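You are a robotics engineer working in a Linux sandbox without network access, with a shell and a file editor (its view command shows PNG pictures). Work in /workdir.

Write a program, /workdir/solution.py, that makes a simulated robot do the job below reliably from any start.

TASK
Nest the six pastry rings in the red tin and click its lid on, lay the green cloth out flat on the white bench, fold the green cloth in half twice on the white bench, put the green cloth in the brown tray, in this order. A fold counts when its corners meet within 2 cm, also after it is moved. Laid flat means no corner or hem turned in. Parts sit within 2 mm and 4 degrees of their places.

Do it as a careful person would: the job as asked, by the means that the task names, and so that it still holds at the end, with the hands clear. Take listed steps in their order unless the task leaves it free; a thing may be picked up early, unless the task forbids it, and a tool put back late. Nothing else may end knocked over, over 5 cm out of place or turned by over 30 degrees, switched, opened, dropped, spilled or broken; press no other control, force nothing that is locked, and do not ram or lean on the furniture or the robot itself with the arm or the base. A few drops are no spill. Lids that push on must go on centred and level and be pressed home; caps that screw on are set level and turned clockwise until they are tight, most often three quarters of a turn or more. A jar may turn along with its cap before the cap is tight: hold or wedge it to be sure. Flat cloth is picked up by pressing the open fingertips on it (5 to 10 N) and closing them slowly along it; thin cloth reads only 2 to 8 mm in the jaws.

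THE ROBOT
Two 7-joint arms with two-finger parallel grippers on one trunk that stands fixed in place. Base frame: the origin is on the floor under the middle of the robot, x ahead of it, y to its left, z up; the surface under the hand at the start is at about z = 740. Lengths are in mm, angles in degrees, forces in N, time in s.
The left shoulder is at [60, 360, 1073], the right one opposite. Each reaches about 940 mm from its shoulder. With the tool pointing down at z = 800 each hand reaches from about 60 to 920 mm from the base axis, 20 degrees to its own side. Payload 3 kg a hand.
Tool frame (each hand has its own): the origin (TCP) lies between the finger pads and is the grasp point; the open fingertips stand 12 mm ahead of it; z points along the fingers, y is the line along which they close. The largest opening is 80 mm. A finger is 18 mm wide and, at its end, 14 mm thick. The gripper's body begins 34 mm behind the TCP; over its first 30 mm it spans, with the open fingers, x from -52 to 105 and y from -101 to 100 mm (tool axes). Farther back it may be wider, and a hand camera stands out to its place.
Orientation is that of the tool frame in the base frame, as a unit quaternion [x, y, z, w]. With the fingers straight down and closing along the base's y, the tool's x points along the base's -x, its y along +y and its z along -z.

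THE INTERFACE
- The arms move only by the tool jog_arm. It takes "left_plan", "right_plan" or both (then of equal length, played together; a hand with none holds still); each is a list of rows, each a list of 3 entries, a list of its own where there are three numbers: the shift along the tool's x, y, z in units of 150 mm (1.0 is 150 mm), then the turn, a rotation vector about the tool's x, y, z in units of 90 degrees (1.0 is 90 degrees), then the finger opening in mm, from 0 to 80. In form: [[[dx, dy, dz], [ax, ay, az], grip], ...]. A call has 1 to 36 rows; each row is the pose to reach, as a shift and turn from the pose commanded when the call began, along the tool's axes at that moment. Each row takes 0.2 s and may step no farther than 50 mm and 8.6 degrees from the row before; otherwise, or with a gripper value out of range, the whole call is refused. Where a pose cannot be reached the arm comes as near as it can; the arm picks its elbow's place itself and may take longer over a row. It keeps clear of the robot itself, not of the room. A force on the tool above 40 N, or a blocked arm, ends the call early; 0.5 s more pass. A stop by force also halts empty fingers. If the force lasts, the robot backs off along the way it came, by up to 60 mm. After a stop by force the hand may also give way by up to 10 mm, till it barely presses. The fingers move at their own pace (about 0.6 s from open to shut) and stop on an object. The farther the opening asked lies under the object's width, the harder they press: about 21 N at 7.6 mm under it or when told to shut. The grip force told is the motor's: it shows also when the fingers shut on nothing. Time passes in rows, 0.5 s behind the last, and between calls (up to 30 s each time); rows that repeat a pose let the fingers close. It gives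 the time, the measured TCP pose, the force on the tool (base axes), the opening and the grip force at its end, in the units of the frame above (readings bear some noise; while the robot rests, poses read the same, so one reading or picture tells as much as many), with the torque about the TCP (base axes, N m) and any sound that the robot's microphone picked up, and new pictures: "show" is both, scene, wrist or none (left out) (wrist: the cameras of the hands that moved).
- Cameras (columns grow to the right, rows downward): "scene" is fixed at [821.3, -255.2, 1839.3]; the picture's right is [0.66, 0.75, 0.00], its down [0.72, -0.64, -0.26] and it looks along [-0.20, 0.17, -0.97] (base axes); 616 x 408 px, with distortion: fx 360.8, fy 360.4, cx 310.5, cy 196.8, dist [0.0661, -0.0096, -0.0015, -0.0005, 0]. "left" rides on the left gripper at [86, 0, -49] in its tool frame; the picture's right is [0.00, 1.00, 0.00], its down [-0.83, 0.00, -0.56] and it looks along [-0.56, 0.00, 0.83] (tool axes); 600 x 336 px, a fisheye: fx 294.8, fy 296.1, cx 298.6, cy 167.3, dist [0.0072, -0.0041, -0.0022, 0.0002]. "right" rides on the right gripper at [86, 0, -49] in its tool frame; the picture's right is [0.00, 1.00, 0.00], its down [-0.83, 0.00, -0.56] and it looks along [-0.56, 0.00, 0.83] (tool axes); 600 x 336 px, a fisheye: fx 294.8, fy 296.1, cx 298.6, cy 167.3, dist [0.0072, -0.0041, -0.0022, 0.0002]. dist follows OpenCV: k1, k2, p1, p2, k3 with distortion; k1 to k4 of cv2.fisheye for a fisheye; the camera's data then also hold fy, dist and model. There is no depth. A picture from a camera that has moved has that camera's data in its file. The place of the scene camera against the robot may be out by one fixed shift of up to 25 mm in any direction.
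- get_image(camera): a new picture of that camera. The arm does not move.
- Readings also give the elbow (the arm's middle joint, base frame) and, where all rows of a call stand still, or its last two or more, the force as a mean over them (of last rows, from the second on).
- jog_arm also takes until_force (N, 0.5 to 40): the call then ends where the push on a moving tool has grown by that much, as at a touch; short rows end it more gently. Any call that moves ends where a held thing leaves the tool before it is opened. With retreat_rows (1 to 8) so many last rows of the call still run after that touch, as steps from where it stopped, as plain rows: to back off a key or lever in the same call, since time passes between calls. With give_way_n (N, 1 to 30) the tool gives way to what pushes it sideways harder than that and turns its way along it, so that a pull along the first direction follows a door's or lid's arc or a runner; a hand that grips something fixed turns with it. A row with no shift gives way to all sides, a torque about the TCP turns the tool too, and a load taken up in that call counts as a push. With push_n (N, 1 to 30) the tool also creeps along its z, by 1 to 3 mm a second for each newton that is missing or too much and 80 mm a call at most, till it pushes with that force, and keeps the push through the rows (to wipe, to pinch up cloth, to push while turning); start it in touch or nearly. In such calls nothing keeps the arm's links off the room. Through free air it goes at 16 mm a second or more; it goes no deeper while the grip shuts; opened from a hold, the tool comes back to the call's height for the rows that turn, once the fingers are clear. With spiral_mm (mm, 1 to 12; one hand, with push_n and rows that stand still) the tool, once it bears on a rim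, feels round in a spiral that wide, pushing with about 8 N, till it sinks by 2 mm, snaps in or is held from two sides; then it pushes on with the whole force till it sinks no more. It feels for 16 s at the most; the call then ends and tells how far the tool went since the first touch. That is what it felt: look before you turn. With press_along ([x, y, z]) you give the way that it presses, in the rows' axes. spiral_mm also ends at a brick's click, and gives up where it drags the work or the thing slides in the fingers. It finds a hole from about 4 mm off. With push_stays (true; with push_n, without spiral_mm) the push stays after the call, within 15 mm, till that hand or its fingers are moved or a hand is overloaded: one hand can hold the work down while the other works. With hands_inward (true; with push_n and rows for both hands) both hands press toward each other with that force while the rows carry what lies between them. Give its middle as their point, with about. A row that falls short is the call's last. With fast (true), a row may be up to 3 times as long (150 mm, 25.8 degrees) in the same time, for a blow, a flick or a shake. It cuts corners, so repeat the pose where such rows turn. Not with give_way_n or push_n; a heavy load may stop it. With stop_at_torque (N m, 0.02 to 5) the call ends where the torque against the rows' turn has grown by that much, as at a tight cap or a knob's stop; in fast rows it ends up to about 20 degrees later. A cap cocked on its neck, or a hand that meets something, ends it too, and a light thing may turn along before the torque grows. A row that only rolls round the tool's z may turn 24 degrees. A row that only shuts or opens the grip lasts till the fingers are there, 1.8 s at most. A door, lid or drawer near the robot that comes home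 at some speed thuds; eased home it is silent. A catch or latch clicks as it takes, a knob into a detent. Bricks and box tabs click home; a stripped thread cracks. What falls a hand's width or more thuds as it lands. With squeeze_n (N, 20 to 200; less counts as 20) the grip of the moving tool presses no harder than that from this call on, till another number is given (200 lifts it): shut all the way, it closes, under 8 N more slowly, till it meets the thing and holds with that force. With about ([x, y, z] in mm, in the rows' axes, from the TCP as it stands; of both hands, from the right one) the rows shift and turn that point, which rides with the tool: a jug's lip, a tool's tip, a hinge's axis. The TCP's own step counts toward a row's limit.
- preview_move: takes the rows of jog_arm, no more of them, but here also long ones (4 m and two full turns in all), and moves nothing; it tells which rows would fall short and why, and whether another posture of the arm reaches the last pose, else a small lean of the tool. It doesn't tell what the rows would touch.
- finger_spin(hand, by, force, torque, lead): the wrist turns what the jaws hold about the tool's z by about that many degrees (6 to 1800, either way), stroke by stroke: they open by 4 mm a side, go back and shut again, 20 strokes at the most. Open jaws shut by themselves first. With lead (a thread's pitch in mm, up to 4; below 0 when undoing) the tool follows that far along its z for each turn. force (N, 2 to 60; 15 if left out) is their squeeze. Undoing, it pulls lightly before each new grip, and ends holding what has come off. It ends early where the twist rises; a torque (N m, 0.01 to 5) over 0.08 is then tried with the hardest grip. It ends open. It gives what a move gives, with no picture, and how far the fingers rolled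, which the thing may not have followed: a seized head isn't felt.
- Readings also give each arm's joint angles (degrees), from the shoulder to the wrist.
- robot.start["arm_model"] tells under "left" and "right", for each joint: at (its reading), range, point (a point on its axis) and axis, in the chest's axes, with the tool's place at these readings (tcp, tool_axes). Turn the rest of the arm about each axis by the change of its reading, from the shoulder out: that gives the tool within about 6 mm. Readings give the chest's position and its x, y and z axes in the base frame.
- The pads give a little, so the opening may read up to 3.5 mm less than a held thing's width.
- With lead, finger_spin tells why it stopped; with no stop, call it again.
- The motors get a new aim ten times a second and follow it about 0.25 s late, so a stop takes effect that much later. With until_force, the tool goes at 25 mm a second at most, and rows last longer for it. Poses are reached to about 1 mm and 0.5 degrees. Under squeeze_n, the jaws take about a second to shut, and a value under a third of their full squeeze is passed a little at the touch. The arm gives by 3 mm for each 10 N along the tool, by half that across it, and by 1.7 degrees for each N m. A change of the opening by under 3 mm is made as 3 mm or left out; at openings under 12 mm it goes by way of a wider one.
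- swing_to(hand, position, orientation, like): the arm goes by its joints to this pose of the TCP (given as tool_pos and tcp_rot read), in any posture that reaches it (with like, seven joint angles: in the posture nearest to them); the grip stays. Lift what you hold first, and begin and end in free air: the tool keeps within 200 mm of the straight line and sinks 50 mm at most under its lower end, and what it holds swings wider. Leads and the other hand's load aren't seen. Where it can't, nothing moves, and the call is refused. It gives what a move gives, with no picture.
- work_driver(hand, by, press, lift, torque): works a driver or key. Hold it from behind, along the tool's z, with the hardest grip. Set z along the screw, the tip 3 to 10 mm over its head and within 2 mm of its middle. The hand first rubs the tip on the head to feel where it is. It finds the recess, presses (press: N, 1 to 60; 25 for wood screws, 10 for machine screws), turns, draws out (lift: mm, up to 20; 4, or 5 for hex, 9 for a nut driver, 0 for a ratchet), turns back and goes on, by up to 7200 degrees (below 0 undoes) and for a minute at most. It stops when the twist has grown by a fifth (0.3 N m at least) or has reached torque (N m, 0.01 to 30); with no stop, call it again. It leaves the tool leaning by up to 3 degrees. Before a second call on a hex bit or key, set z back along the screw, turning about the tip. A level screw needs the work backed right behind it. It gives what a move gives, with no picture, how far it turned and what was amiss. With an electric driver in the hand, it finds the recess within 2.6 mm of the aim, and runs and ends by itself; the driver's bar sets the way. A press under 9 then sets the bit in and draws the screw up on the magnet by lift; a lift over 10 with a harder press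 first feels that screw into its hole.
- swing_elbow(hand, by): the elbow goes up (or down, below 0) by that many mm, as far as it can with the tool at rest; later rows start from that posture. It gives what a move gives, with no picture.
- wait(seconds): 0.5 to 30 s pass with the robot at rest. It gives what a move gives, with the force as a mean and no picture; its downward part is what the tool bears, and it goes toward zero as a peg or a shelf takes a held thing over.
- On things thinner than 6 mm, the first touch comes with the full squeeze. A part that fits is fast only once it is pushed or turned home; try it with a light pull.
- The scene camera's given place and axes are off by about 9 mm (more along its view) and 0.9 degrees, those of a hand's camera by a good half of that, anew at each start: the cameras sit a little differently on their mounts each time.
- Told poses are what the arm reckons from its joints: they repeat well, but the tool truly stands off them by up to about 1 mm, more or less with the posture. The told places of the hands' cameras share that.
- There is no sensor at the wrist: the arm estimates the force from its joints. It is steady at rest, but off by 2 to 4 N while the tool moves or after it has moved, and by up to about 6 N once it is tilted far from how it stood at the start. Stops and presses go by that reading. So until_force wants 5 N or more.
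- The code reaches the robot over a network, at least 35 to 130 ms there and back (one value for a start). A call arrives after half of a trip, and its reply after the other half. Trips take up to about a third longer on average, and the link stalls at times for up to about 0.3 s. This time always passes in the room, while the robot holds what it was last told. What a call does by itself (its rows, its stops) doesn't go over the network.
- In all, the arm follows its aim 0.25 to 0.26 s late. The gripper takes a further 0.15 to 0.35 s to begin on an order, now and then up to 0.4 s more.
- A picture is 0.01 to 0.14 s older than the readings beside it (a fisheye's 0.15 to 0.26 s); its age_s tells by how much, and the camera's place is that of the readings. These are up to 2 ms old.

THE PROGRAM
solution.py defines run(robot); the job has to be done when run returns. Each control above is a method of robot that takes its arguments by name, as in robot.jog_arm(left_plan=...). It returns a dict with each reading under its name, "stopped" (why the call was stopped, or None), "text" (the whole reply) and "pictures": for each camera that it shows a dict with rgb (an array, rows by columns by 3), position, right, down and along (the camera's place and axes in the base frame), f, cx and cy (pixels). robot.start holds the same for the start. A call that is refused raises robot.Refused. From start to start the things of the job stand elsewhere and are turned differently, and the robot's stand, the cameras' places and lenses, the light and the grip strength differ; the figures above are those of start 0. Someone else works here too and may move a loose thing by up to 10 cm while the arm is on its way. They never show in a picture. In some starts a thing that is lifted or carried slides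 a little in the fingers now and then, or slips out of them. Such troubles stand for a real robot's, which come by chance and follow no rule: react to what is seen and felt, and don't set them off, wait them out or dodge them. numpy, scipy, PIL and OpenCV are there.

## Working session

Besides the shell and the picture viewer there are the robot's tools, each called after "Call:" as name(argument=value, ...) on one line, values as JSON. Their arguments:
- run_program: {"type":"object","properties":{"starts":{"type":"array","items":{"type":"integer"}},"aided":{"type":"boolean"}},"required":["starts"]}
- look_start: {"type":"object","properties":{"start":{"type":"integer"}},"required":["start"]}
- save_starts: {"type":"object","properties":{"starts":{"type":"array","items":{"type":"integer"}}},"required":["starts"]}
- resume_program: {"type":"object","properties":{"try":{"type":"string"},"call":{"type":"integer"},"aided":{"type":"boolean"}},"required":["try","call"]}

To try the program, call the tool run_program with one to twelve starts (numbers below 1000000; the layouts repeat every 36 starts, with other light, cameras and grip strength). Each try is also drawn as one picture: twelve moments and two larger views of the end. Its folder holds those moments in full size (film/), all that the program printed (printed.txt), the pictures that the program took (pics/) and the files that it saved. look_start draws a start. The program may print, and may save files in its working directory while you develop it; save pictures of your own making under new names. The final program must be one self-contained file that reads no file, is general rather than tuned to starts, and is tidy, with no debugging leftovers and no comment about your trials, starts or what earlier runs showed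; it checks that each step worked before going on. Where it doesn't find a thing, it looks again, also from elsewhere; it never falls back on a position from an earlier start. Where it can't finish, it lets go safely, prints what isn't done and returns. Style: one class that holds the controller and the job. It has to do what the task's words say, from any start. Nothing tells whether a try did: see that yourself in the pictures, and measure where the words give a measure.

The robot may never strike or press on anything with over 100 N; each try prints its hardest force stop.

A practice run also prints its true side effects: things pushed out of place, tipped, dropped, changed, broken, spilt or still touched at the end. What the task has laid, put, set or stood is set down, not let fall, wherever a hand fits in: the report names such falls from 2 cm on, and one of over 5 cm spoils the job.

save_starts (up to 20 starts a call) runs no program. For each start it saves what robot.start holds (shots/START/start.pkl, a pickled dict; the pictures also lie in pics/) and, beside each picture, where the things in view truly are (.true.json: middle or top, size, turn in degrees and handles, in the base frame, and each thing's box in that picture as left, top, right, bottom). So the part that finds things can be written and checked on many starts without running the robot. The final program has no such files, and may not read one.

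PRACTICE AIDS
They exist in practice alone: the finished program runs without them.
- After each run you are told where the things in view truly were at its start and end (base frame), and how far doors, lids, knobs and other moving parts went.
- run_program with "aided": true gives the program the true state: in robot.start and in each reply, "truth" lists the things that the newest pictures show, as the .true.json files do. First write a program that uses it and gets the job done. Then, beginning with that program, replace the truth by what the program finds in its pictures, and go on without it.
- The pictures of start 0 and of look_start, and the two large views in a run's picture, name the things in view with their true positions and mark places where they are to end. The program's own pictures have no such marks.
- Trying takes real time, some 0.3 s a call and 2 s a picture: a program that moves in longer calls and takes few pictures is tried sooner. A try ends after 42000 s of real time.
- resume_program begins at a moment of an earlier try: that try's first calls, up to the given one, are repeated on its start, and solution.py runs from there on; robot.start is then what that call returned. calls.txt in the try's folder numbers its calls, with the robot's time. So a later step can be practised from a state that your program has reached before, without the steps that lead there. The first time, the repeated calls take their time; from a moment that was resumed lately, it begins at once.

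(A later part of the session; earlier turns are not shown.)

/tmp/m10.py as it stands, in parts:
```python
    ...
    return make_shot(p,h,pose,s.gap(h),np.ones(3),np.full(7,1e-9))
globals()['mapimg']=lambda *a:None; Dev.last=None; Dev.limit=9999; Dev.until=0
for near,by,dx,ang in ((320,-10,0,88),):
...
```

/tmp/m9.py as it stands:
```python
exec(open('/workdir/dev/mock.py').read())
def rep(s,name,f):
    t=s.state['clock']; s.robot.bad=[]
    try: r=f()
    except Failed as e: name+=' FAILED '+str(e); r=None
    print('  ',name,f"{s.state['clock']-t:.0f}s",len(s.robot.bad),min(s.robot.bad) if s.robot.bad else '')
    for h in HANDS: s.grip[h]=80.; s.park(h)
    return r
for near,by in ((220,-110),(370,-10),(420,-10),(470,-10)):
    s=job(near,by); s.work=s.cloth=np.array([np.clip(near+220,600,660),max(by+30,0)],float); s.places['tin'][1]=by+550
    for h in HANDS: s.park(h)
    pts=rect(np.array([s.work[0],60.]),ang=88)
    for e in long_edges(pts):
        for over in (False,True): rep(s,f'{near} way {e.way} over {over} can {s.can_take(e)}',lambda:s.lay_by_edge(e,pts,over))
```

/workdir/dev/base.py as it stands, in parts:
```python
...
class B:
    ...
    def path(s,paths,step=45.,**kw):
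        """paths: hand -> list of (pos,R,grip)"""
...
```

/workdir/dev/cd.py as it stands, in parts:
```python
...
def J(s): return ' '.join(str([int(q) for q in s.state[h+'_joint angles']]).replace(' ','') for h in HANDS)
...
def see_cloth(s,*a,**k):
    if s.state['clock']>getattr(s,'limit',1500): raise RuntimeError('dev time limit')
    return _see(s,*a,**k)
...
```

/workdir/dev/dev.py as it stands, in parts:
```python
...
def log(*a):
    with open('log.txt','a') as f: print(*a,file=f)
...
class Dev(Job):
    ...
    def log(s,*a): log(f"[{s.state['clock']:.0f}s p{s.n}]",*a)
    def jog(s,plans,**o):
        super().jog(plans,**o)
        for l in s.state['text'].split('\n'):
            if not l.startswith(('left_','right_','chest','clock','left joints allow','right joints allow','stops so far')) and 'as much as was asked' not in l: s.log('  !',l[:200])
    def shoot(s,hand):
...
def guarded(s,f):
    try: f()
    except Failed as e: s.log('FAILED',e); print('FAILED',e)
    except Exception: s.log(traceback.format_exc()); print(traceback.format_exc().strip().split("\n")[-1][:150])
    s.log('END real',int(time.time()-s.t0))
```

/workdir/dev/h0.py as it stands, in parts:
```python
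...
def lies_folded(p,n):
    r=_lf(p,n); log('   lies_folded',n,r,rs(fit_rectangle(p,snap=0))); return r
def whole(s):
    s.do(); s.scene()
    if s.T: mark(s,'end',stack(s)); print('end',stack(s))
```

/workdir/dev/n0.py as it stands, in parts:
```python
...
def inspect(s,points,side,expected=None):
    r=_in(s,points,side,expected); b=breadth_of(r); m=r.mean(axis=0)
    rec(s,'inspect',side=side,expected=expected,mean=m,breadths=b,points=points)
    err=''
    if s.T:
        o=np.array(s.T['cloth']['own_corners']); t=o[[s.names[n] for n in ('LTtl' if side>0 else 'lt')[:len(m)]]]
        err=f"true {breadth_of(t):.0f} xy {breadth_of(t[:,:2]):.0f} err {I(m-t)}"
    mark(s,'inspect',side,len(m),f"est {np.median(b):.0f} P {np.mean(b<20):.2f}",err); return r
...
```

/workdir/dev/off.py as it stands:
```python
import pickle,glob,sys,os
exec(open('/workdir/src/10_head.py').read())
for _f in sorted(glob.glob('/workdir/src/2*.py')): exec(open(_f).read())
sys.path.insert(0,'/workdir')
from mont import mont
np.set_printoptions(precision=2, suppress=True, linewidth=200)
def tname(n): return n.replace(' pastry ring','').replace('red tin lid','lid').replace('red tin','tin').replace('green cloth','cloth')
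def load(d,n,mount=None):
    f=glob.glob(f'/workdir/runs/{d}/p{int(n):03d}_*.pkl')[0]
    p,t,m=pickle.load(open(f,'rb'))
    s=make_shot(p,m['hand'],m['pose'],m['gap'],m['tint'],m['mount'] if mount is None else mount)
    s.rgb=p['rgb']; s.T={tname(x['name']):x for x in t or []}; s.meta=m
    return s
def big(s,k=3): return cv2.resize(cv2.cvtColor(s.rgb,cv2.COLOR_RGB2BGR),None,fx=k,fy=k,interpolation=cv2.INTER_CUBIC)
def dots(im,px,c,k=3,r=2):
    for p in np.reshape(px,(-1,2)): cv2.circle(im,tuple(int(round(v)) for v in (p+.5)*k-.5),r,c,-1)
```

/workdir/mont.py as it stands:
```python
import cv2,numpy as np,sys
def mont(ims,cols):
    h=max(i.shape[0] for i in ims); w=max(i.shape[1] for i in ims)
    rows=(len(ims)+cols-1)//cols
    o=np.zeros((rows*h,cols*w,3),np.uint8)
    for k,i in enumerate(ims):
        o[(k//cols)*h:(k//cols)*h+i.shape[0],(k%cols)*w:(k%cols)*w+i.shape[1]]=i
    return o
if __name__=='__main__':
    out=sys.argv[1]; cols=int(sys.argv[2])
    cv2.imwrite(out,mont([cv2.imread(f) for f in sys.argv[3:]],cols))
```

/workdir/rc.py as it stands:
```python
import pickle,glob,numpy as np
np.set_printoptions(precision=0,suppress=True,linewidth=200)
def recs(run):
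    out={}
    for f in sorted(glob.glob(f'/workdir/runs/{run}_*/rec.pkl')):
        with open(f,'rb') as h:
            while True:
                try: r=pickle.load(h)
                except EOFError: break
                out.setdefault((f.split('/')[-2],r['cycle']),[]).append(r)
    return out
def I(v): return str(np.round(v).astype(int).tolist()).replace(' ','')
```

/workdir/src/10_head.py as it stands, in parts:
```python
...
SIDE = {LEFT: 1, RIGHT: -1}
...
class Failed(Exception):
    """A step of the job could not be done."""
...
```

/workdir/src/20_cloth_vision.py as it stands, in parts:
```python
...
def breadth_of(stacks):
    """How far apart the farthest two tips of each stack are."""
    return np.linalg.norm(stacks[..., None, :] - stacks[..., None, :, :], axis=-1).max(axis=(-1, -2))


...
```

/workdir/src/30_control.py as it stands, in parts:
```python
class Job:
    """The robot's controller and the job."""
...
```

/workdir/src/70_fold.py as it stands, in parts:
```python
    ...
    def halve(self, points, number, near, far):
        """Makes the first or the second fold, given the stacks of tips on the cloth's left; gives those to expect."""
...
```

```bash
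cd /workdir && cat > dev/n1.py <<'E'
def _ft(s,points):
    stacks=[s.inspect(points,side) for side in (1,-1)]
    for number in (0,1):
        s.limit=max(s.limit,s.state['clock']+130)
        expected=s.halve(points,number,*(k.mean(axis=0) for k in stacks))
        points=s.see_cloth(); lies_folded(points,number+1)
        stacks=[s.inspect(points,SIDE[h],t) for h,t in expected.items()]
        if max(np.median(breadth_of(k)) for k in stacks)>(34 if number else 28): raise Failed('apart')
    if s.state['clock']<s.until: raise Failed('more data')
    return points
_ir=Job.iron
def iron(s,poses,way,pitch=1.5):
    if s.number==1:
        s.k=getattr(s,'k',0)+1
        if s.k%2==0 and (s.variant+s.k//2)%2: pitch=3.0
        s.log('  pitch',pitch)
    return _ir(s,poses,way,pitch)
Job.iron=iron
_re=Job.raise_elbow
def raise_elbow(s,h):
    z=s.state[h+'_elbow'][2]; t=s.state['clock']; _re(s,h)
    if s.state['clock']!=t: s.log('ELBOW',h,z,s.state[h+'_elbow'][2],J(s))
Job.raise_elbow=raise_elbow
def run(robot):
    s=Dev(robot); s.variant=int(robot.start['left_tool_pos'][0]*10)%2; s.until=850; s.limit=1200; guarded(s,lambda:whole(s))
E
sed -i "s/'stops so far'))/'stops so far','hardest press'))/" dev/dev.py
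./build.sh dev/cd.py dev/h0.py dev/n0.py dev/n1.py && sed -i 's/Dev.until=0$/Dev.until=0; Dev.variant=0/' /tmp/m7.py && time python3 /tmp/m7.py 2>&1 | cut -c1-260 && python3 /tmp/m9.py 2>&1 | tail -12 | cut -c1-200; python3 /tmp/m10.py 2>&1 | tail -5 | cut -c1-200
```

```text
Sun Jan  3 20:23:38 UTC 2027
320 True True
  pinch [ 439.9 -111.2  752.    -2.    -8.     0. ] [ 746.6 -121.8  752.   178.    -8.     0. ]
  end [443.7 188.  849.   -2.2  -8.    1.5] [742.4 -42.2 849.  176.8  14.6  -6.2] [[427,139,745],[420,136,745]] [[777,127,745],[770,124,745]]
  pinch [723.  108.  752.  -91.9  -8.    0. ] [713.7 -97.2 752.   88.1  -8.    0. ]
  end [484.1 223.6 849.  -91.7  -8.   -1.5] [ 476.3 -193.6  849.    87.9   -8.     1.5] [[434,141,745],[428,142,745],[421,142,745],[436,141,745]]
 time 171.2 bad 0 []
470 True True
  pinch [ 509.7 -102.5  752.    -4.9   -8.    -0. ] [ 816.2 -129.5  752.   175.1    8.     0. ]
  end [522.1 176.2 849.   -5.1  -8.    1.5] [820.7 -70.3 849.  171.2  36.6  -7.2] [[508,128,745],[502,125,745]] [[858,97,745],[851,95,745]]
  pinch [802.2  81.8 752.  -95.  -16.    0. ] [ 782.9 -122.8  752.    85.    -8.     0. ]
  end [564.3 208.8 849.  -94.8  -8.   -1.5] [ 546.9 -207.9  849.    84.8   -8.     1.5] [[515,128,745],[510,130,745],[502,130,745],[518,128,745]]
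 time 172.20000000000005 bad 0 []
220 True True
  pinch [ 373.2 -121.8  752.     2.    -8.     0. ] [ 680.7 -111.1  752.   182.    -8.     0. ]
  end [363.9 164.9 849.    1.4   0.3   7.2] [663.4 -44.6 849.  182.2  -8.   -1.5] [[343,114,745],[336,111,745]] [[693,127,745],[687,124,745]]
  pinch [640.5 104.3 752.  -88.   -8.    0. ] [ 646.4 -101.1  752.    92.    -8.     0. ]
  end [402.  202.3 849.  -87.8  -8.   -1.5] [ 407.9 -215.1  849.    91.8   -8.     1.5] [[350,116,745],[344,116,745],[337,116,745],[352,116,745]]
 time 174.2 bad 0 []
420 True True
  pinch [ 506.2 -124.6  752.     3.    -8.     0. ] [ 813.1 -108.4  752.   183.     8.     0. ]
  end [495.7 139.  849.    2.8  -8.    1.5] [794.6 -65.  849.  182.4  24.   -1.6] [[473,88,745],[467,85,745]] [[823,107,745],[817,103,745]]
  pinch [771.3  83.3 752.  -87.1  -8.    0. ] [ 780.6 -121.5  752.    92.9   -8.     0. ]
  end [532.7 177.5 849.  -86.9  -8.   -1.5] [ 542.3 -239.4  849.    92.6   -8.     1.5] [[480,90,745],[474,91,745],[467,90,745],[483,90,745]]
 time 175.20000000000005 bad 0 []
   370 way 1.0 over False can True 47s 0 
   370 way 1.0 over True can True 45s 0 
   370 way -1.0 over False can True 43s 0 
   370 way -1.0 over True can True 41s 0 
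   420 way 1.0 over False can True 47s 0 
   420 way 1.0 over True can True 45s 0 
   420 way -1.0 over False can True 43s 0 
   420 way -1.0 over True can True 41s 0 
   470 way 1.0 over False can True 47s 0 
   470 way 1.0 over True can True 46s 0 
   470 way -1.0 over False can True 44s 0 
   470 way -1.0 over True can True 41s 0 
[590.2, -83.6, 748.0, 88.0, 0.0, 4.0] 46.0 8
[571.4, -83.0, 747.2, 88.0, 0.0, 16.0] 2.4 18
[654.9, -210.7, 822.0, 88.0, 0.0, -0.0] 2.4 17
[780.0, -402.2, 767.0, 88.0, -0.0, 0.0] 2.4 19
[]
real	0m38.386s
user	0m37.296s
sys	0m1.244s
```

Call:
run_program(starts=[144,147,148,150,152,153,154,157,159,165,173,178], aided=true)

```text
start 144: the program ran to its end; ended at 1099 s after 585 calls; force stops 0; side effects: none; picture: runs/117_start144/film.png
truly, at the start (base frame, mm): red tin middle [758.0, 290.0, 750.0], turned 90.0 degrees; purple pastry ring middle [674.0, 141.0, 755.0], turned -95.0 degrees; green pastry ring middle [565.0, 266.0, 755.0], turned -78.0 degrees; yellow pastry ring middle [674.0, 215.0, 755.0], turned -176.0 degrees; orange pastry ring middle [638.0, 368.0, 755.0], turned 144.0 degrees; pink pastry ring middle [596.0, 96.0, 755.0], turned -117.0 degrees; teal pastry ring middle [813.0, 147.0, 755.0], turned 23.0 degrees; red tin lid middle [882.0, 378.0, 764.0], turned 97.0 degrees; green cloth middle [783.0, -54.0, 759.0], its own corners [[732.0, 77.0, 741.0], [824.0, 4.0, 741.0], [826.0, -106.0, 766.0], [685.0, -155.0, 741.0]], 25% lying open; white bench top [810.0, -10.0, 740.0], turned -90.0 degrees; shift tray top [670.0, -410.0, 744.0], turned -90.0 degrees; brown tray middle [670.0, -410.0, 755.0], turned -90.0 degrees
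truly, at the end (base frame, mm): red tin middle [758.0, 292.0, 750.0], turned 90.0 degrees; red tin lid middle [758.0, 292.0, 774.0], turned -121.0 degrees; green cloth middle [673.0, -417.0, 749.0], its own corners [[809.0, -349.0, 745.0], [791.0, -347.0, 764.0], [792.0, -327.0, 745.0], [796.0, -346.0, 748.0]], 26% lying open; white bench top [810.0, -10.0, 740.0], turned -90.0 degrees; shift tray top [673.0, -409.0, 744.0], turned -89.0 degrees; brown tray middle [673.0, -409.0, 755.0], turned -89.0 degrees
end [[0,0,5],[-18,2,24],[-17,22,5],[-13,3,8]] at [ 809. -349.] nn 20 all 28 top 37

start 147: the program ran to its end; ended at 1202 s after 595 calls; force stops 0; side effects: none; picture: runs/117_start147/film.png
truly, at the start (base frame, mm): red tin middle [410.0, 461.0, 750.0], turned -104.0 degrees; purple pastry ring middle [531.0, 240.0, 755.0], turned -14.0 degrees; green pastry ring middle [450.0, 291.0, 755.0], turned -79.0 degrees; yellow pastry ring middle [682.0, 117.0, 755.0], turned 57.0 degrees; orange pastry ring middle [556.0, 416.0, 755.0], turned -167.0 degrees; pink pastry ring middle [541.0, 111.0, 755.0], turned -13.0 degrees; teal pastry ring middle [413.0, 180.0, 755.0], turned -114.0 degrees; red tin lid middle [680.0, 442.0, 764.0], turned -102.0 degrees; green cloth middle [624.0, -99.0, 760.0], its own corners [[585.0, 38.0, 741.0], [671.0, -35.0, 741.0], [664.0, -166.0, 780.0], [544.0, -212.0, 741.0]], 30% lying open; white bench top [660.0, -60.0, 740.0], turned -90.0 degrees; shift tray top [520.0, -460.0, 744.0], turned -90.0 degrees; brown tray middle [520.0, -460.0, 755.0], turned -90.0 degrees
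truly, at the end (base frame, mm): red tin middle [730.0, 490.0, 750.0], turned -104.0 degrees; red tin lid middle [730.0, 490.0, 774.0], turned -92.0 degrees; green cloth middle [530.0, 61.0, 743.0], its own corners [[428.0, -236.0, 741.0], [703.0, -33.0, 741.0], [474.0, 360.0, 749.0], [683.0, 132.0, 764.0]], 56% lying open; white bench top [660.0, -60.0, 740.0], turned -90.0 degrees; brown tray middle [520.0, -460.0, 755.0], turned -90.0 degrees
RuntimeError: dev time limit

start 148: the program ran to its end; ended at 1274 s after 624 calls; force stops 2, the hardest at 81 N; side effects: none; picture: runs/117_start148/film.png
truly, at the start (base frame, mm): red tin middle [618.0, 479.0, 750.0], turned 134.0 degrees; purple pastry ring middle [632.0, 147.0, 755.0], turned -34.0 degrees; green pastry ring middle [385.0, 406.0, 755.0], turned 132.0 degrees; yellow pastry ring middle [452.0, 532.0, 755.0], turned -52.0 degrees; orange pastry ring middle [597.0, 350.0, 755.0], turned 101.0 degrees; pink pastry ring middle [788.0, 358.0, 755.0], turned -115.0 degrees; teal pastry ring middle [478.0, 226.0, 755.0], turned 70.0 degrees; red tin lid middle [742.0, 253.0, 764.0], turned -171.0 degrees; green cloth middle [630.0, -8.0, 761.0], its own corners [[556.0, 103.0, 741.0], [654.0, 51.0, 741.0], [678.0, -44.0, 760.0], [614.0, -95.0, 777.0]], 21% lying open; white bench top [660.0, -10.0, 740.0], turned -90.0 degrees; shift tray top [520.0, -410.0, 744.0], turned -90.0 degrees; brown tray middle [520.0, -410.0, 755.0], turned -90.0 degrees
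truly, at the end (base frame, mm): red tin middle [731.0, 543.0, 750.0], turned 134.0 degrees; red tin lid middle [731.0, 543.0, 774.0], turned -151.0 degrees; green cloth middle [503.0, 95.0, 745.0], its own corners [[473.0, 298.0, 743.0], [627.0, 218.0, 741.0], [437.0, -206.0, 741.0], [689.0, -13.0, 761.0]], 49% lying open; white bench top [660.0, -10.0, 740.0], turned -90.0 degrees; shift tray top [520.0, -410.0, 744.0], turned -90.0 degrees; brown tray middle [520.0, -410.0, 755.0], turned -90.0 degrees
RuntimeError: dev time limit

start 150: the program ran to its end; ended at 1238 s after 615 calls; force stops 0; side effects: none; picture: runs/117_start150/film.png
truly, at the start (base frame, mm): red tin middle [672.0, 134.0, 750.0], turned -134.0 degrees; purple pastry ring middle [611.0, 544.0, 755.0], turned -5.0 degrees; green pastry ring middle [472.0, 236.0, 755.0], turned -32.0 degrees; yellow pastry ring middle [631.0, 272.0, 755.0], turned 177.0 degrees; orange pastry ring middle [777.0, 387.0, 755.0], turned -29.0 degrees; pink pastry ring middle [488.0, 307.0, 755.0], turned 127.0 degrees; teal pastry ring middle [574.0, 192.0, 755.0], turned 37.0 degrees; red tin lid middle [449.0, 451.0, 764.0], turned 127.0 degrees; green cloth middle [611.0, -49.0, 761.0], its own corners [[536.0, 66.0, 741.0], [646.0, 12.0, 741.0], [668.0, -41.0, 770.0], [602.0, -147.0, 772.0]], 21% lying open; white bench top [710.0, -10.0, 740.0], turned -90.0 degrees; shift tray top [570.0, -410.0, 744.0], turned -90.0 degrees; brown tray middle [570.0, -410.0, 755.0], turned -90.0 degrees
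truly, at the end (base frame, mm): red tin middle [734.0, 542.0, 750.0], turned -135.0 degrees; red tin lid middle [734.0, 542.0, 774.0], turned 93.0 degrees; green cloth middle [527.0, 58.0, 743.0], its own corners [[442.0, 351.0, 770.0], [716.0, 149.0, 752.0], [439.0, -247.0, 755.0], [697.0, -34.0, 741.0]], 58% lying open; white bench top [710.0, -10.0, 740.0], turned -90.0 degrees; shift tray top [570.0, -407.0, 744.0], turned -89.0 degrees; brown tray middle [570.0, -407.0, 755.0], turned -89.0 degrees
RuntimeError: dev time limit

start 152: the program ran to its end; ended at 1209 s after 593 calls; force stops 4, the hardest at 76 N; side effects: none; picture: runs/117_start152/film.png
truly, at the start (base frame, mm): red tin middle [446.0, 350.0, 750.0], turned -89.0 degrees; purple pastry ring middle [483.0, 218.0, 755.0], turned -175.0 degrees; green pastry ring middle [335.0, 204.0, 755.0], turned -122.0 degrees; yellow pastry ring middle [364.0, 282.0, 755.0], turned -171.0 degrees; orange pastry ring middle [395.0, 98.0, 755.0], turned 82.0 degrees; pink pastry ring middle [564.0, -20.0, 755.0], turned 43.0 degrees; teal pastry ring middle [269.0, -36.0, 755.0], turned 161.0 degrees; red tin lid middle [586.0, 234.0, 764.0], turned -155.0 degrees; green cloth middle [456.0, -120.0, 761.0], its own corners [[361.0, -23.0, 741.0], [478.0, -52.0, 741.0], [509.0, -163.0, 788.0], [399.0, -263.0, 747.0]], 26% lying open; white bench top [560.0, -110.0, 740.0], turned -90.0 degrees; shift tray top [420.0, -510.0, 744.0], turned -90.0 degrees; brown tray middle [420.0, -510.0, 755.0], turned -90.0 degrees
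truly, at the end (base frame, mm): red tin middle [731.0, 444.0, 750.0], turned -89.0 degrees; red tin lid middle [731.0, 444.0, 774.0], turned -142.0 degrees; green cloth middle [450.0, 39.0, 744.0], its own corners [[362.0, -251.0, 752.0], [631.0, -61.0, 747.0], [386.0, 344.0, 750.0], [620.0, 140.0, 748.0]], 56% lying open; white bench top [560.0, -110.0, 740.0], turned -90.0 degrees; shift tray top [420.0, -510.0, 744.0], turned -90.0 degrees; brown tray middle [420.0, -510.0, 755.0], turned -90.0 degrees
RuntimeError: dev time limit

start 153: the program ran to its end; ended at 1668 s after 761 calls; force stops 0; side effects: none; picture: runs/117_start153/film.png
truly, at the start (base frame, mm): red tin middle [922.0, 373.0, 750.0], turned 150.0 degrees; purple pastry ring middle [511.0, 472.0, 755.0], turned 4.0 degrees; green pastry ring middle [828.0, 218.0, 755.0], turned 160.0 degrees; yellow pastry ring middle [466.0, 135.0, 755.0], turned -158.0 degrees; orange pastry ring middle [748.0, 121.0, 755.0], turned 99.0 degrees; pink pastry ring middle [642.0, 156.0, 755.0], turned 58.0 degrees; teal pastry ring middle [693.0, 474.0, 755.0], turned -18.0 degrees; red tin lid middle [646.0, 303.0, 764.0], turned 32.0 degrees; green cloth middle [699.0, -52.0, 760.0], its own corners [[619.0, 57.0, 741.0], [721.0, 20.0, 741.0], [744.0, -80.0, 764.0], [663.0, -74.0, 767.0]], 22% lying open; white bench top [760.0, -10.0, 740.0], turned -90.0 degrees; shift tray top [620.0, -410.0, 744.0], turned -90.0 degrees; brown tray middle [620.0, -410.0, 755.0], turned -90.0 degrees
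truly, at the end (base frame, mm): red tin middle [731.0, 544.0, 750.0], turned 150.0 degrees; red tin lid middle [731.0, 544.0, 774.0], turned -137.0 degrees; green cloth middle [563.0, 84.0, 745.0], its own corners [[762.0, 180.0, 742.0], [534.0, 311.0, 741.0], [726.0, 33.0, 748.0], [504.0, -214.0, 748.0]], 50% lying open; white bench top [760.0, -10.0, 740.0], turned -90.0 degrees; shift tray top [620.0, -410.0, 744.0], turned -90.0 degrees; brown tray middle [620.0, -410.0, 755.0], turned -90.0 degrees
RuntimeError: dev time limit

start 154: the program ran to its end; ended at 962 s after 541 calls; force stops 0; side effects: none; picture: runs/117_start154/film.png
truly, at the start (base frame, mm): red tin middle [551.0, 470.0, 750.0], turned -122.0 degrees; purple pastry ring middle [628.0, 270.0, 755.0], turned -3.0 degrees; green pastry ring middle [460.0, 323.0, 755.0], turned -12.0 degrees; yellow pastry ring middle [695.0, 429.0, 755.0], turned -149.0 degrees; orange pastry ring middle [437.0, 407.0, 755.0], turned 13.0 degrees; pink pastry ring middle [432.0, 206.0, 755.0], turned -92.0 degrees; teal pastry ring middle [380.0, 103.0, 755.0], turned -109.0 degrees; red tin lid middle [745.0, 139.0, 764.0], turned 72.0 degrees; green cloth middle [676.0, -127.0, 759.0], its own corners [[654.0, 5.0, 741.0], [734.0, -82.0, 741.0], [723.0, -146.0, 759.0], [554.0, -208.0, 743.0]], 24% lying open; white bench top [710.0, -60.0, 740.0], turned -90.0 degrees; shift tray top [570.0, -460.0, 744.0], turned -90.0 degrees; brown tray middle [570.0, -460.0, 755.0], turned -90.0 degrees
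truly, at the end (base frame, mm): red tin middle [551.0, 470.0, 750.0], turned -122.0 degrees; red tin lid middle [551.0, 470.0, 774.0], turned 84.0 degrees; green cloth middle [573.0, -461.0, 748.0], its own corners [[710.0, -394.0, 746.0], [698.0, -396.0, 757.0], [698.0, -387.0, 747.0], [694.0, -382.0, 745.0]], 26% lying open; white bench top [710.0, -60.0, 740.0], turned -90.0 degrees; shift tray top [569.0, -460.0, 744.0], turned -90.0 degrees; brown tray middle [569.0, -460.0, 755.0], turned -90.0 degrees
end [[16,-12,6],[4,-14,17],[4,-5,7],[0,0,5]] at [ 694. -382.] nn 14 all 20 top 37

start 157: the program ran to its end; ended at 1261 s after 624 calls; force stops 0; side effects: none; picture: runs/117_start157/film.png
truly, at the start (base frame, mm): red tin middle [552.0, 267.0, 750.0], turned -86.0 degrees; purple pastry ring middle [359.0, 139.0, 755.0], turned 85.0 degrees; green pastry ring middle [378.0, 453.0, 755.0], turned -133.0 degrees; yellow pastry ring middle [385.0, 217.0, 755.0], turned -120.0 degrees; orange pastry ring middle [421.0, 323.0, 755.0], turned -135.0 degrees; pink pastry ring middle [271.0, 297.0, 755.0], turned -45.0 degrees; teal pastry ring middle [390.0, 37.0, 755.0], turned -25.0 degrees; red tin lid middle [582.0, 120.0, 764.0], turned -158.0 degrees; green cloth middle [523.0, -53.0, 763.0], its own corners [[457.0, 52.0, 741.0], [571.0, 1.0, 741.0], [593.0, -65.0, 772.0], [444.0, -88.0, 796.0]], 20% lying open; white bench top [610.0, -60.0, 740.0], turned -90.0 degrees; shift tray top [470.0, -460.0, 744.0], turned -90.0 degrees; brown tray middle [470.0, -460.0, 755.0], turned -90.0 degrees
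truly, at the end (base frame, mm): red tin middle [731.0, 492.0, 750.0], turned -86.0 degrees; red tin lid middle [731.0, 492.0, 774.0], turned -145.0 degrees; green cloth middle [617.0, 98.0, 743.0], its own corners [[461.0, 360.0, 744.0], [796.0, 299.0, 741.0], [777.0, -149.0, 751.0], [460.0, -118.0, 741.0]], 91% lying open; white bench top [610.0, -60.0, 740.0], turned -90.0 degrees; shift tray top [470.0, -460.0, 744.0], turned -90.0 degrees; brown tray middle [470.0, -460.0, 755.0], turned -90.0 degrees
RuntimeError: dev time limit

start 159: the program ran to its end; ended at 1215 s after 598 calls; force stops 1, the hardest at 44 N; side effects: none; picture: runs/117_start159/film.png
truly, at the start (base frame, mm): red tin middle [717.0, 61.0, 750.0], turned 152.0 degrees; purple pastry ring middle [536.0, 80.0, 755.0], turned -14.0 degrees; green pastry ring middle [472.0, 219.0, 755.0], turned -96.0 degrees; yellow pastry ring middle [711.0, 278.0, 755.0], turned 52.0 degrees; orange pastry ring middle [563.0, 301.0, 755.0], turned -107.0 degrees; pink pastry ring middle [423.0, -26.0, 755.0], turned -73.0 degrees; teal pastry ring middle [396.0, 114.0, 755.0], turned -160.0 degrees; red tin lid middle [426.0, 412.0, 764.0], turned 113.0 degrees; green cloth middle [608.0, -131.0, 759.0], its own corners [[577.0, 5.0, 741.0], [658.0, -74.0, 741.0], [642.0, -168.0, 766.0], [517.0, -236.0, 741.0]], 25% lying open; white bench top [660.0, -110.0, 740.0], turned -90.0 degrees; shift tray top [520.0, -510.0, 744.0], turned -90.0 degrees
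truly, at the end (base frame, mm): red tin middle [727.0, 443.0, 750.0], turned 153.0 degrees; red tin lid middle [727.0, 443.0, 774.0], turned 80.0 degrees; green cloth middle [609.0, 40.0, 744.0], its own corners [[437.0, -210.0, 749.0], [772.0, -177.0, 754.0], [774.0, 278.0, 751.0], [508.0, 248.0, 741.0]], 85% lying open; white bench top [660.0, -110.0, 740.0], turned -90.0 degrees; shift tray top [520.0, -510.0, 744.0], turned -90.0 degrees; brown tray middle [520.0, -510.0, 755.0], turned -90.0 degrees
RuntimeError: dev time limit

start 165: the program ran to its end; ended at 1195 s after 605 calls; force stops 0; side effects: none; picture: runs/117_start165/film.png
truly, at the start (base frame, mm): red tin middle [842.0, 90.0, 750.0], turned 51.0 degrees; purple pastry ring middle [725.0, 106.0, 755.0], turned 154.0 degrees; green pastry ring middle [540.0, 228.0, 755.0], turned -112.0 degrees; yellow pastry ring middle [695.0, 237.0, 755.0], turned -121.0 degrees; orange pastry ring middle [674.0, 316.0, 755.0], turned -17.0 degrees; pink pastry ring middle [509.0, 431.0, 755.0], turned 89.0 degrees; teal pastry ring middle [697.0, 38.0, 755.0], turned 180.0 degrees; red tin lid middle [666.0, 442.0, 764.0], turned -80.0 degrees; green cloth middle [649.0, -112.0, 762.0], its own corners [[615.0, 12.0, 744.0], [708.0, -68.0, 741.0], [680.0, -162.0, 772.0], [604.0, -194.0, 776.0]], 21% lying open; white bench top [760.0, -110.0, 740.0], turned -90.0 degrees; shift tray top [620.0, -510.0, 744.0], turned -90.0 degrees; brown tray middle [620.0, -510.0, 755.0], turned -90.0 degrees
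truly, at the end (base frame, mm): red tin middle [842.0, 90.0, 750.0], turned 52.0 degrees; red tin lid middle [842.0, 90.0, 774.0], turned 89.0 degrees; green cloth middle [620.0, -509.0, 748.0], its own corners [[743.0, -430.0, 745.0], [733.0, -442.0, 759.0], [745.0, -424.0, 757.0], [743.0, -422.0, 745.0]], 26% lying open; white bench top [760.0, -110.0, 740.0], turned -90.0 degrees; shift tray top [619.0, -511.0, 744.0], turned -90.0 degrees; brown tray middle [619.0, -511.0, 755.0], turned -90.0 degrees
end [[0,0,5],[-10,-12,19],[2,6,17],[0,8,5]] at [ 743. -430.] nn 21 all 26 top 25

start 173: the program ran to its end; ended at 1457 s after 715 calls; force stops 0; side effects: shift tray was pushed out of place; picture: runs/117_start173/film.png
truly, at the start (base frame, mm): red tin middle [688.0, 227.0, 750.0], turned 86.0 degrees; purple pastry ring middle [662.0, 561.0, 755.0], turned -71.0 degrees; green pastry ring middle [334.0, 392.0, 755.0], turned 96.0 degrees; yellow pastry ring middle [457.0, 358.0, 755.0], turned 174.0 degrees; orange pastry ring middle [329.0, 123.0, 755.0], turned 46.0 degrees; pink pastry ring middle [360.0, 457.0, 755.0], turned 30.0 degrees; teal pastry ring middle [408.0, 249.0, 755.0], turned -74.0 degrees; red tin lid middle [698.0, 420.0, 764.0], turned 34.0 degrees; green cloth middle [489.0, 3.0, 763.0], its own corners [[417.0, 110.0, 741.0], [538.0, 64.0, 741.0], [563.0, 5.0, 765.0], [398.0, -8.0, 800.0]], 20% lying open; white bench top [610.0, 40.0, 740.0], turned -90.0 degrees; shift tray top [470.0, -360.0, 744.0], turned -90.0 degrees; brown tray middle [470.0, -360.0, 755.0], turned -90.0 degrees
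truly, at the end (base frame, mm): red tin middle [730.0, 591.0, 750.0], turned 86.0 degrees; red tin lid middle [730.0, 591.0, 774.0], turned 16.0 degrees; green cloth middle [676.0, -303.0, 748.0], its own corners [[629.0, -165.0, 749.0], [630.0, -189.0, 769.0], [614.0, -167.0, 755.0], [623.0, -171.0, 749.0]], 26% lying open; white bench top [610.0, 40.0, 740.0], turned -90.0 degrees; shift tray top [677.0, -313.0, 744.0], turned -8.0 degrees; brown tray middle [677.0, -313.0, 755.0], turned -8.0 degrees
RuntimeError: dev time limit

start 178: the program ran to its end; ended at 1227 s after 562 calls; force stops 0; side effects: none; picture: runs/117_start178/film.png
truly, at the start (base frame, mm): red tin middle [855.0, 346.0, 750.0], turned 123.0 degrees; purple pastry ring middle [621.0, 238.0, 755.0], turned -74.0 degrees; green pastry ring middle [529.0, 224.0, 755.0], turned 101.0 degrees; yellow pastry ring middle [667.0, 365.0, 755.0], turned -126.0 degrees; orange pastry ring middle [562.0, 441.0, 755.0], turned 145.0 degrees; pink pastry ring middle [829.0, 188.0, 755.0], turned -25.0 degrees; teal pastry ring middle [760.0, 92.0, 755.0], turned 125.0 degrees; red tin lid middle [624.0, 99.0, 764.0], turned -16.0 degrees; green cloth middle [648.0, -116.0, 761.0], its own corners [[624.0, 10.0, 741.0], [712.0, -60.0, 741.0], [728.0, -142.0, 752.0], [573.0, -98.0, 741.0]], 22% lying open; white bench top [810.0, -60.0, 740.0], turned -90.0 degrees; shift tray top [670.0, -460.0, 744.0], turned -90.0 degrees; brown tray middle [670.0, -460.0, 755.0], turned -90.0 degrees
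truly, at the end (base frame, mm): red tin middle [731.0, 492.0, 750.0], turned 124.0 degrees; red tin lid middle [731.0, 492.0, 774.0], turned 11.0 degrees; green cloth middle [638.0, 87.0, 744.0], its own corners [[523.0, 232.0, 746.0], [787.0, 280.0, 741.0], [796.0, -164.0, 746.0], [472.0, -122.0, 766.0]], 83% lying open; white bench top [810.0, -60.0, 740.0], turned -90.0 degrees; shift tray top [670.0, -460.0, 744.0], turned -90.0 degrees; brown tray middle [670.0, -460.0, 755.0], turned -90.0 degrees
RuntimeError: dev time limit
```

```bash
cd /workdir; for d in runs/117_*; do echo "== $d $(grep -c . $d/log.txt) $(tail -1 $d/log.txt)"; grep -h "MARK flat\|MARK fold\|MARK REDO\|MARK stowed\|MARK tin\|MARK inspect -\?1 [24]\|ELBOW\|pitch 3" $d/log.txt | sed 's/MARK flat.*nn/flat nn/; s/MARK //; s/ err .*//; s/ tin .*/ tin/' | cut -c1-130; done
```

```text
== runs/117_start144 186 [1098s p126] END real 3490
[252s p42] tin
[802s p74] flat nn 347 all 596 open 0.94 top 755
[891s p94] fold1 L[442,103,-4] T-L[3,-9,5] l[793,128,1] t-l[-15,-2,8] nn 17 top 16
[911s p98] inspect 1 2 est 10 P 1.00 true 11 xy 9
[919s p101] inspect -1 2 est 15 P 0.99 true 17 xy 15
[979s p110] fold2 L[447,102,1] T[1,-11,3] t[-12,-18,-8] l[-5,-10,17] all 27 top 26
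[996s p114] inspect 1 4 est 19 P 0.59 true 27 xy 22
[1058s p120] stowed L[708,-178,5] T[-2,-13,3] t[-21,-18,0] l[0,-18,19] all 28 top 37
== runs/117_start147 226 [1202s p114] END real 4089
[253s p41] tin
[563s p57] flat nn 354 all 608 open 0.97 top 752
[656s p77] fold1 L[418,173,4] T-L[1,-3,1] l[770,117,1] t-l[-6,0,7] nn 9 top 12
[676s p81] inspect 1 2 est 7 P 1.00 true 3 xy 3
[684s p84] inspect -1 2 est 7 P 1.00 true 9 xy 6
[748s p93] fold2 L[422,171,2] T[-1,-5,1] t[4,5,5] l[20,5,20] all 30 top 22
[768s p97] inspect 1 4 est 24 P 0.10 true 30 xy 23
[768s p97] REDO more data
== runs/117_start148 229 [1274s p115] END real 4310
[257s p41] tin
[613s p58] flat nn 352 all 611 open 0.98 top 750
[706s p78] fold1 L[409,167,7] T-L[-4,-22,-4] l[761,136,1] t-l[-13,-10,3] nn 23 top 16
[725s p82] inspect 1 2 est 14 P 0.98 true 23 xy 22
[733s p85] inspect -1 2 est 17 P 0.95 true 17 xy 16
[800s p94] fold2 L[408,160,5] T[-3,-23,-3] t[-24,-22,-3] l[-21,-17,9] all 33 top 21
[818s p98] inspect 1 4 est 25 P 0.33 true 33 xy 33
[818s p98] REDO more data
== runs/117_start150 222 [1238s p124] END real 3879
[331s p50] tin
[751s p70] flat nn 352 all 601 open 0.99 top 757
[841s p90] fold1 L[424,153,16] T-L[-19,-48,-11] l[771,124,7] t-l[-27,6,3] nn 53 top 17
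[860s p94] inspect 1 2 est 11 P 0.99 true 53 xy 52
[868s p97] inspect -1 2 est 26 P 0.00 true 28 xy 28
[942s p106] fold2 L[419,156,7] T[-17,-53,-6] t[-22,-9,-4] l[-35,-17,4] all 56 top 29
[962s p110] inspect 1 4 est 34 P 0.07 true 56 xy 56
== runs/117_start152 237 [1208s p111] END real 4127
[265s p43] tin
[826s p74] flat nn 352 all 604 open 0.98 top 753
[916s p94] fold1 L[300,124,1] T-L[9,3,4] l[638,158,1] t-l[9,-66,13] nn 68 top 24
[935s p98] inspect 1 2 est 7 P 0.99 true 10 xy 9
[943s p101] inspect -1 2 est 60 P 0.00 true 68 xy 67
[943s p101] REDO apart
== runs/117_start153 283 [1668s p127] END real 5493
[385s p55] tin
[1162s p87] flat nn 340 all 605 open 0.96 top 766
[1260s p107] fold1 L[523,149,6] T-L[-3,-8,-3] l[859,80,11] t-l[-3,6,0] nn 9 top 14
[1280s p111] inspect 1 2 est 8 P 1.00 true 9 xy 9
[1289s p114] inspect -1 2 est 9 P 1.00 true 7 xy 7
[1289s p114] REDO the cloth is out of reach
== runs/117_start154 141 [962s p120] END real 2670
[316s p50] tin
[664s p68] flat nn 350 all 605 open 0.98 top 758
[754s p88] fold1 L[412,145,2] T-L[-2,-13,0] l[763,136,1] t-l[-7,-3,8] nn 13 top 16
[773s p92] inspect 1 2 est 12 P 1.00 true 13 xy 13
[782s p95] inspect -1 2 est 7 P 1.00 true 11 xy 8
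[848s p104] fold2 L[424,146,1] T[-12,-14,1] t[-5,-6,3] l[0,-4,11] all 19 top 23
[866s p108] inspect 1 4 est 17 P 0.80 true 19 xy 18
[924s p114] stowed L[632,-168,6] T[-14,-15,-1] t[-8,-11,1] l[0,-12,12] all 21 top 37
== runs/117_start157 228 [1261s p119] END real 4287
[294s p44] tin
[601s p62] flat nn 351 all 605 open 0.97 top 755
[686s p82] fold1 L[382,187,3] T-L[12,-9,11] l[732,136,1] t-l[2,-24,5] nn 25 top 16
[708s p86] inspect 1 2 est 16 P 0.97 true 19 xy 15
[716s p89] inspect -1 2 est 22 P 0.06 true 25 xy 24
[775s p98] fold2 L[388,183,4] T[11,-9,5] t[-12,-18,-3] l[12,-2,18] all 36 top 25
[792s p102] inspect 1 4 est 28 P 0.00 true 36 xy 29
[792s p102] REDO more data
== runs/117_start159 265 [1215s p102] END real 4137
[257s p41] tin
[597s p60] flat nn 349 all 610 open 0.96 top 753
[648s p72] REDO the hands were held up
[656s p72] ELBOW right 1100.9 1100.9 [-4,-34,-12,152,-8,61,-10] [163,-84,-90,71,-78,92,-120]
== runs/117_start165 164 [1194s p126] END real 3325
[344s p49] tin
[868s p74] flat nn 352 all 606 open 0.98 top 752
[978s p94] fold1 L[458,166,1] T-L[1,6,0] l[803,113,7] t-l[-20,26,-3] nn 33 top 16
[997s p98] inspect 1 2 est 17 P 0.99 true 6 xy 6
[1006s p101] inspect -1 2 est 12 P 0.97 true 33 xy 33
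[1067s p110] fold2 L[464,167,1] T[-5,6,0] t[-1,12,11] l[11,-6,14] all 24 top 23
[1091s p114] inspect 1 4 est 27 P 0.00 true 24 xy 22
[1148s p120] stowed L[608,-181,5] T[-8,2,0] t[-5,4,11] l[9,-12,14] all 26 top 26
== runs/117_start173 293 [1457s p144] END real 4618
[266s p42] tin
[662s p65] flat nn 348 all 612 open 0.98 top 753
[716s p77] REDO the hands were held up
[724s p77] ELBOW right 1104.9 1105.9 [-17,-33,0,152,0,60,-17] [163,-83,-92,70,-76,91,-123]
[1003s p90] ELBOW right 1103.1 1171.1 [-20,-33,2,152,1,61,-19] [162,-62,-131,79,-50,60,-92]
[1063s p95] ELBOW right 1103.1 1178.9 [0,41,6,93,-6,45,-129] [163,-60,-131,78,-48,61,-101]
[1184s p100] flat nn 350 all 606 open 0.96 top 754
[1288s p120] fold1 L[437,161,5] T-L[8,-3,0] l[772,102,1] t-l[4,19,10] nn 22 top 15
[1307s p124] inspect 1 2 est 8 P 1.00 true 9 xy 9
[1316s p127] inspect -1 2 est 13 P 0.98 true 22 xy 19
[1378s p136] fold2 L[446,159,3] T[-3,-5,1] t[-11,6,4] l[2,-13,20] all 28 top 23
[1396s p140] inspect 1 4 est 19 P 0.53 true 28 xy 23
== runs/117_start178 214 [1227s p80] END real 4519
[287s p44] tin
```

```bash
cd /workdir && cat > /tmp/c.py <<'E'
import sys; sys.path.insert(0,'/workdir')
from rc import *
for num in (0,1):
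  for k,rs in recs(sys.argv[1]).items():
    g=lambda kind:[r for r in rs if r['kind']==kind and r.get('number')==num]
    if not g('folded') : continue
    p=g('pinched')[0]; r=g('released')[0]; fs=g('follow'); irs=g('ironed'); u=g('folded')[0]['onward']; v=np.array([-u[1],u[0]])
    M=np.array([[*u,0],[*v,0],[0,0,1]])
    for h,top,bot in ((('left','T','L'),('right','t','l')) if num==0 else (('left','l','L'),('left','t','T'))):
        Z=np.array([0,0,740]); P=np.r_[p['poses'][h][:2],740]; H=np.r_[r['poses'][h][:2],740]
        f0=M@(P-fs[0]['true'][top]); 
        i={'T':0,'t':0,'L':0,'l':0} if num==0 else {'l':0,'t':1,'L':0,'T':1}
        e0=M@(fs[0]['stacks'][h][i[top]]-fs[0]['true'][top]); e1=M@(fs[-1]['stacks'][h][i[bot]]-r['true'][bot])
        F=M@(irs[1]['true'][top]-H); dr=M@(irs[1]['true'][bot]-r['true'][bot])
        print(k[0][-3:],top,'flap',I(f0[:2]),'gap',p['gaps'][h=='right'],'pin',I(M@(p['true'][top]-P)),'est',I(e0[:2]),I(e1[:2]),'rel',I(M@(r['true'][top]-H)),'i1',I(M@(irs[0]['true'][top]-H)),'i2',I(F),'drag',I(dr[:2]),'C',I([F[0]-dr[0]-f0[0],F[1]-dr[1]+f0[1]]),'=>',I(M@(irs[1]['true'][top]-irs[1]['true'][bot])))
  print()
E
python3 /tmp/c.py 117
```

```text
144 T flap [87,-22] gap 3.2 pin [-26,19,1] est [2,2] [-2,5] rel [-37,7,9] i1 [30,9,7] i2 [86,8,1] drag [2,-4] C [-3,-9] => [-9,-3,5]
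144 t flap [82,25] gap 2.7 pin [-18,-28,1] est [-4,4] [1,2] rel [-16,-37,6] i1 [29,-36,6] i2 [88,-26,9] drag [-1,-8] C [8,6] => [-1,15,8]
147 T flap [83,-24] gap 3.3 pin [-23,22,11] est [-2,-1] [-6,-2] rel [-32,19,14] i1 [33,16,13] i2 [94,14,5] drag [0,-3] C [11,-7] => [-3,-1,1]
147 t flap [86,23] gap 3.3 pin [-22,-20,12] est [0,3] [-1,5] rel [-31,-24,11] i1 [38,-20,22] i2 [92,-31,8] drag [-3,-5] C [9,-3] => [0,6,7]
148 T flap [86,-23] gap 3.0 pin [-18,21,2] est [1,1] [-9,6] rel [-41,15,5] i1 [82,6,4] i2 [81,7,3] drag [3,-6] C [-8,-9] => [-22,4,-4]
148 t flap [88,20] gap 10.9 pin [-25,-21,1] est [0,-1] [-1,3] rel [-35,-20,6] i1 [78,-22,5] i2 [79,-25,4] drag [-6,-10] C [-3,5] => [-10,13,3]
150 T flap [86,-23] gap 2.6 pin [-17,24,3] est [0,0] [-41,6] rel [-17,13,10] i1 [58,2,30] i2 [79,20,5] drag [-5,-1] C [-2,-1] => [-49,15,-11]
150 t flap [86,21] gap 3.4 pin [-19,-18,3] est [0,0] [5,5] rel [-29,-21,9] i1 [85,4,10] i2 [92,-4,10] drag [-1,-4] C [7,21] => [4,27,3]
152 T flap [83,-29] gap 3.8 pin [-21,28,2] est [-1,-5] [0,0] rel [-47,3,6] i1 [98,11,5] i2 [97,14,5] drag [2,5] C [12,-20] => [3,-9,4]
152 t flap [86,24] gap 2.6 pin [-16,-23,4] est [-1,3] [-1,0] rel [-17,-26,9] i1 [41,-17,17] i2 [67,-23,14] drag [40,17] C [-58,-16] => [-66,-10,13]
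153 T flap [74,-24] gap 2.6 pin [-19,33,2] est [-11,0] [2,3] rel [-3,22,30] i1 [20,27,15] i2 [77,17,3] drag [-3,-3] C [7,-3] => [-8,2,-3]
153 t flap [87,20] gap 2.9 pin [-27,-19,8] est [0,2] [4,-6] rel [-31,-17,10] i1 [31,-20,10] i2 [91,-28,11] drag [-4,-10] C [8,2] => [6,3,0]
154 T flap [84,-25] gap 2.9 pin [-16,25,2] est [0,-1] [-2,1] rel [-17,20,13] i1 [20,18,11] i2 [75,17,2] drag [-4,4] C [-5,-12] => [-13,2,0]
154 t flap [88,22] gap 3.5 pin [-17,-23,2] est [1,2] [-1,1] rel [-24,-22,4] i1 [28,-23,9] i2 [89,-22,9] drag [-3,-8] C [5,8] => [-3,7,8]
157 T flap [87,-23] gap 2.8 pin [-28,21,2] est [2,0] [-6,-1] rel [-32,16,11] i1 [29,11,6] i2 [87,4,14] drag [-2,0] C [2,-19] => [-8,-13,11]
157 t flap [86,22] gap 8.8 pin [-21,-25,1] est [-1,1] [-14,-5] rel [-22,-25,4] i1 [23,-23,14] i2 [79,-31,6] drag [-4,-5] C [-3,-4] => [-24,-4,5]
165 T flap [84,-25] gap 3.0 pin [-16,24,7] est [-1,-1] [-9,2] rel [-26,18,13] i1 [23,15,14] i2 [107,7,1] drag [1,-8] C [21,-10] => [6,0,0]
165 t flap [87,20] gap 3.2 pin [-16,-23,4] est [1,-1] [3,3] rel [-15,-24,12] i1 [47,-22,5] i2 [111,-16,4] drag [-4,-7] C [28,12] => [24,23,-3]
173 T flap [83,-25] gap 3.2 pin [-28,24,2] est [-2,-2] [-1,-3] rel [-30,24,17] i1 [17,23,8] i2 [89,8,5] drag [0,2] C [6,-19] => [-2,-8,0]
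173 t flap [85,23] gap 2.6 pin [-24,-22,11] est [-1,2] [16,-12] rel [-31,-16,12] i1 [87,-8,7] i2 [95,-19,11] drag [-3,-7] C [12,11] => [19,-3,10]

144 l flap [86,22] gap 4.2 pin [-25,-22,1] est [1,-2] [0,-2] rel [-9,-21,6] i1 [31,-12,23] i2 [85,-15,18] drag [-2,-1] C [1,8] => [6,10,17]
144 t flap [71,21] gap 4.2 pin [-1,-19,1] est [-4,-3] [0,-6] rel [-4,-11,14] i1 [93,-7,-6] i2 [92,-7,-7] drag [0,1] C [21,13] => [14,6,-11]
147 l flap [84,24] gap 8.9 pin [-31,-22,1] est [0,1] [-7,1] rel [-33,-23,12] i1 [56,-22,26] i2 [68,-29,22] drag [-3,0] C [-13,-5] => [-19,-8,20]
147 t flap [78,23] gap 8.9 pin [-18,-23,3] est [-5,2] [-5,-6] rel [-26,-20,21] i1 [85,-23,6] i2 [84,-26,7] drag [-1,1] C [7,-4] => [-3,-11,4]
148 l flap [86,22] gap 5.0 pin [-27,-18,1] est [2,-2] [4,15] rel [-22,-8,7] i1 [40,-7,16] i2 [102,-4,14] drag [3,4] C [13,13] => [20,18,9]
148 t flap [74,11] gap 5.0 pin [-13,-8,1] est [-7,-6] [1,-22] rel [-13,-2,17] i1 [106,1,3] i2 [104,1,2] drag [2,4] C [29,7] => [21,0,0]
150 l flap [89,14] gap 4.1 pin [-29,-9,4] est [4,-9] [4,1] rel [-36,4,15] i1 [28,-2,10] i2 [100,-8,11] drag [-2,-3] C [13,9] => [35,18,4]
150 t flap [62,20] gap 4.1 pin [-2,-12,9] est [0,-2] [-11,-48] rel [-14,-11,24] i1 [87,-13,14] i2 [87,-16,3] drag [-4,-1] C [29,5] => [6,-44,2]
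154 l flap [86,23] gap 8.2 pin [-30,-22,1] est [1,0] [-2,1] rel [-28,-22,11] i1 [54,-9,38] i2 [79,-24,12] drag [-6,-1] C [0,0] => [0,4,11]
154 t flap [79,20] gap 8.2 pin [-16,-20,2] est [-4,-1] [-5,-2] rel [-15,-17,16] i1 [83,-21,4] i2 [84,-22,4] drag [2,0] C [4,-2] => [-7,-8,2]
157 l flap [85,23] gap 3.8 pin [-21,-20,1] est [0,0] [-1,-1] rel [-33,-12,6] i1 [61,-3,32] i2 [75,-12,22] drag [-5,1] C [-4,10] => [-12,0,18]
157 t flap [91,0] gap 3.8 pin [-25,0,2] est [2,-4] [3,-5] rel [-29,12,13] i1 [98,8,1] i2 [96,8,1] drag [-3,0] C [9,7] => [21,13,-8]
165 l flap [87,19] gap 4.2 pin [-27,-17,4] est [9,-7] [2,11] rel [-22,-14,13] i1 [65,-14,22] i2 [64,-20,15] drag [-5,0] C [-18,-2] => [-12,5,14]
165 t flap [64,42] gap 4.2 pin [-15,-27,9] est [-23,24] [0,2] rel [-16,-24,25] i1 [80,-35,14] i2 [78,-37,12] drag [0,0] C [14,5] => [-3,-6,11]
173 l flap [73,10] gap 3.8 pin [-11,-9,0] est [-13,-12] [-8,0] rel [2,-8,7] i1 [45,-16,13] i2 [78,-11,23] drag [-5,-2] C [10,0] => [-4,13,20]
173 t flap [74,29] gap 3.8 pin [-13,-29,3] est [-3,4] [4,-4] rel [-5,-24,16] i1 [95,-29,7] i2 [93,-29,7] drag [4,1] C [15,0] => [9,-10,3]
```

```bash
cd /workdir && cat hv.py; cat mv.py; python3 hv.py 4 117_start150:92,93 117_start152:99,100 117_start165:99,100 117_start173:125,126 117_start148:80,81 117_start157:87,88
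```

```text
import sys
exec(open('dev/off.py').read())
# hv.py cols RUN_startS:N,N : bright crops of what is in the jaws
ims=[]
for it in sys.argv[2:]:
    st,ns=it.split(':')
    for n in ns.split(','):
        s=load(st,n); im=s.rgb[150:336,60:540,::-1].astype(np.float32); m=colour_mask(s,'cloth')[150:336,60:540]>.5
        im=np.ascontiguousarray(np.clip(im*130/np.median(im[m][:,1]),0,255).astype(np.uint8))
        for q in project(s,np.array(s.T['cloth']['own_corners'],float)): cv2.circle(im,(int(q[0]-60),int(q[1]-150)),2,(0,0,255),-1)
        cv2.putText(im,f"{st[:3]}_{st[-2:]}:{n}",(3,14),0,.5,(255,0,0),1); ims.append(im)
cv2.imwrite('view/a.png',mont(ims,int(sys.argv[1])))
import sys,glob,cv2,pickle,numpy as np
from mont import mont
# mv.py RUN cols items : N = picture, mN = map
d=(glob.glob(f'runs/{sys.argv[1]}') or sorted(glob.glob(f'runs/{sys.argv[1]}*')))[-1]; ims=[]
for n in sys.argv[3:]:
    dd=d
    if ':' in n: dd,n=n.split(':'); dd=sorted(glob.glob(f'runs/*{dd}'))[-1]
    if n[0]=='m': im=cv2.imread(f'{dd}/m{int(n[1:]):03d}.jpg')[30:340,20:520]
    else:
        f=glob.glob(f'{dd}/p{int(n):03d}_*.pkl')[0]; im=np.ascontiguousarray(pickle.load(open(f,'rb'))[0]['rgb'][...,::-1])
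        im=cv2.resize(im[10:345,120:560],(407,310)) if 'scene' in f else cv2.resize(im,(500,280),interpolation=cv2.INTER_AREA)
    im=np.ascontiguousarray(im); cv2.putText(im,n,(3,14),0,.5,(0,255,255),1); ims.append(im)
cv2.imwrite('view/a.png',mont(ims,int(sys.argv[2])))
```

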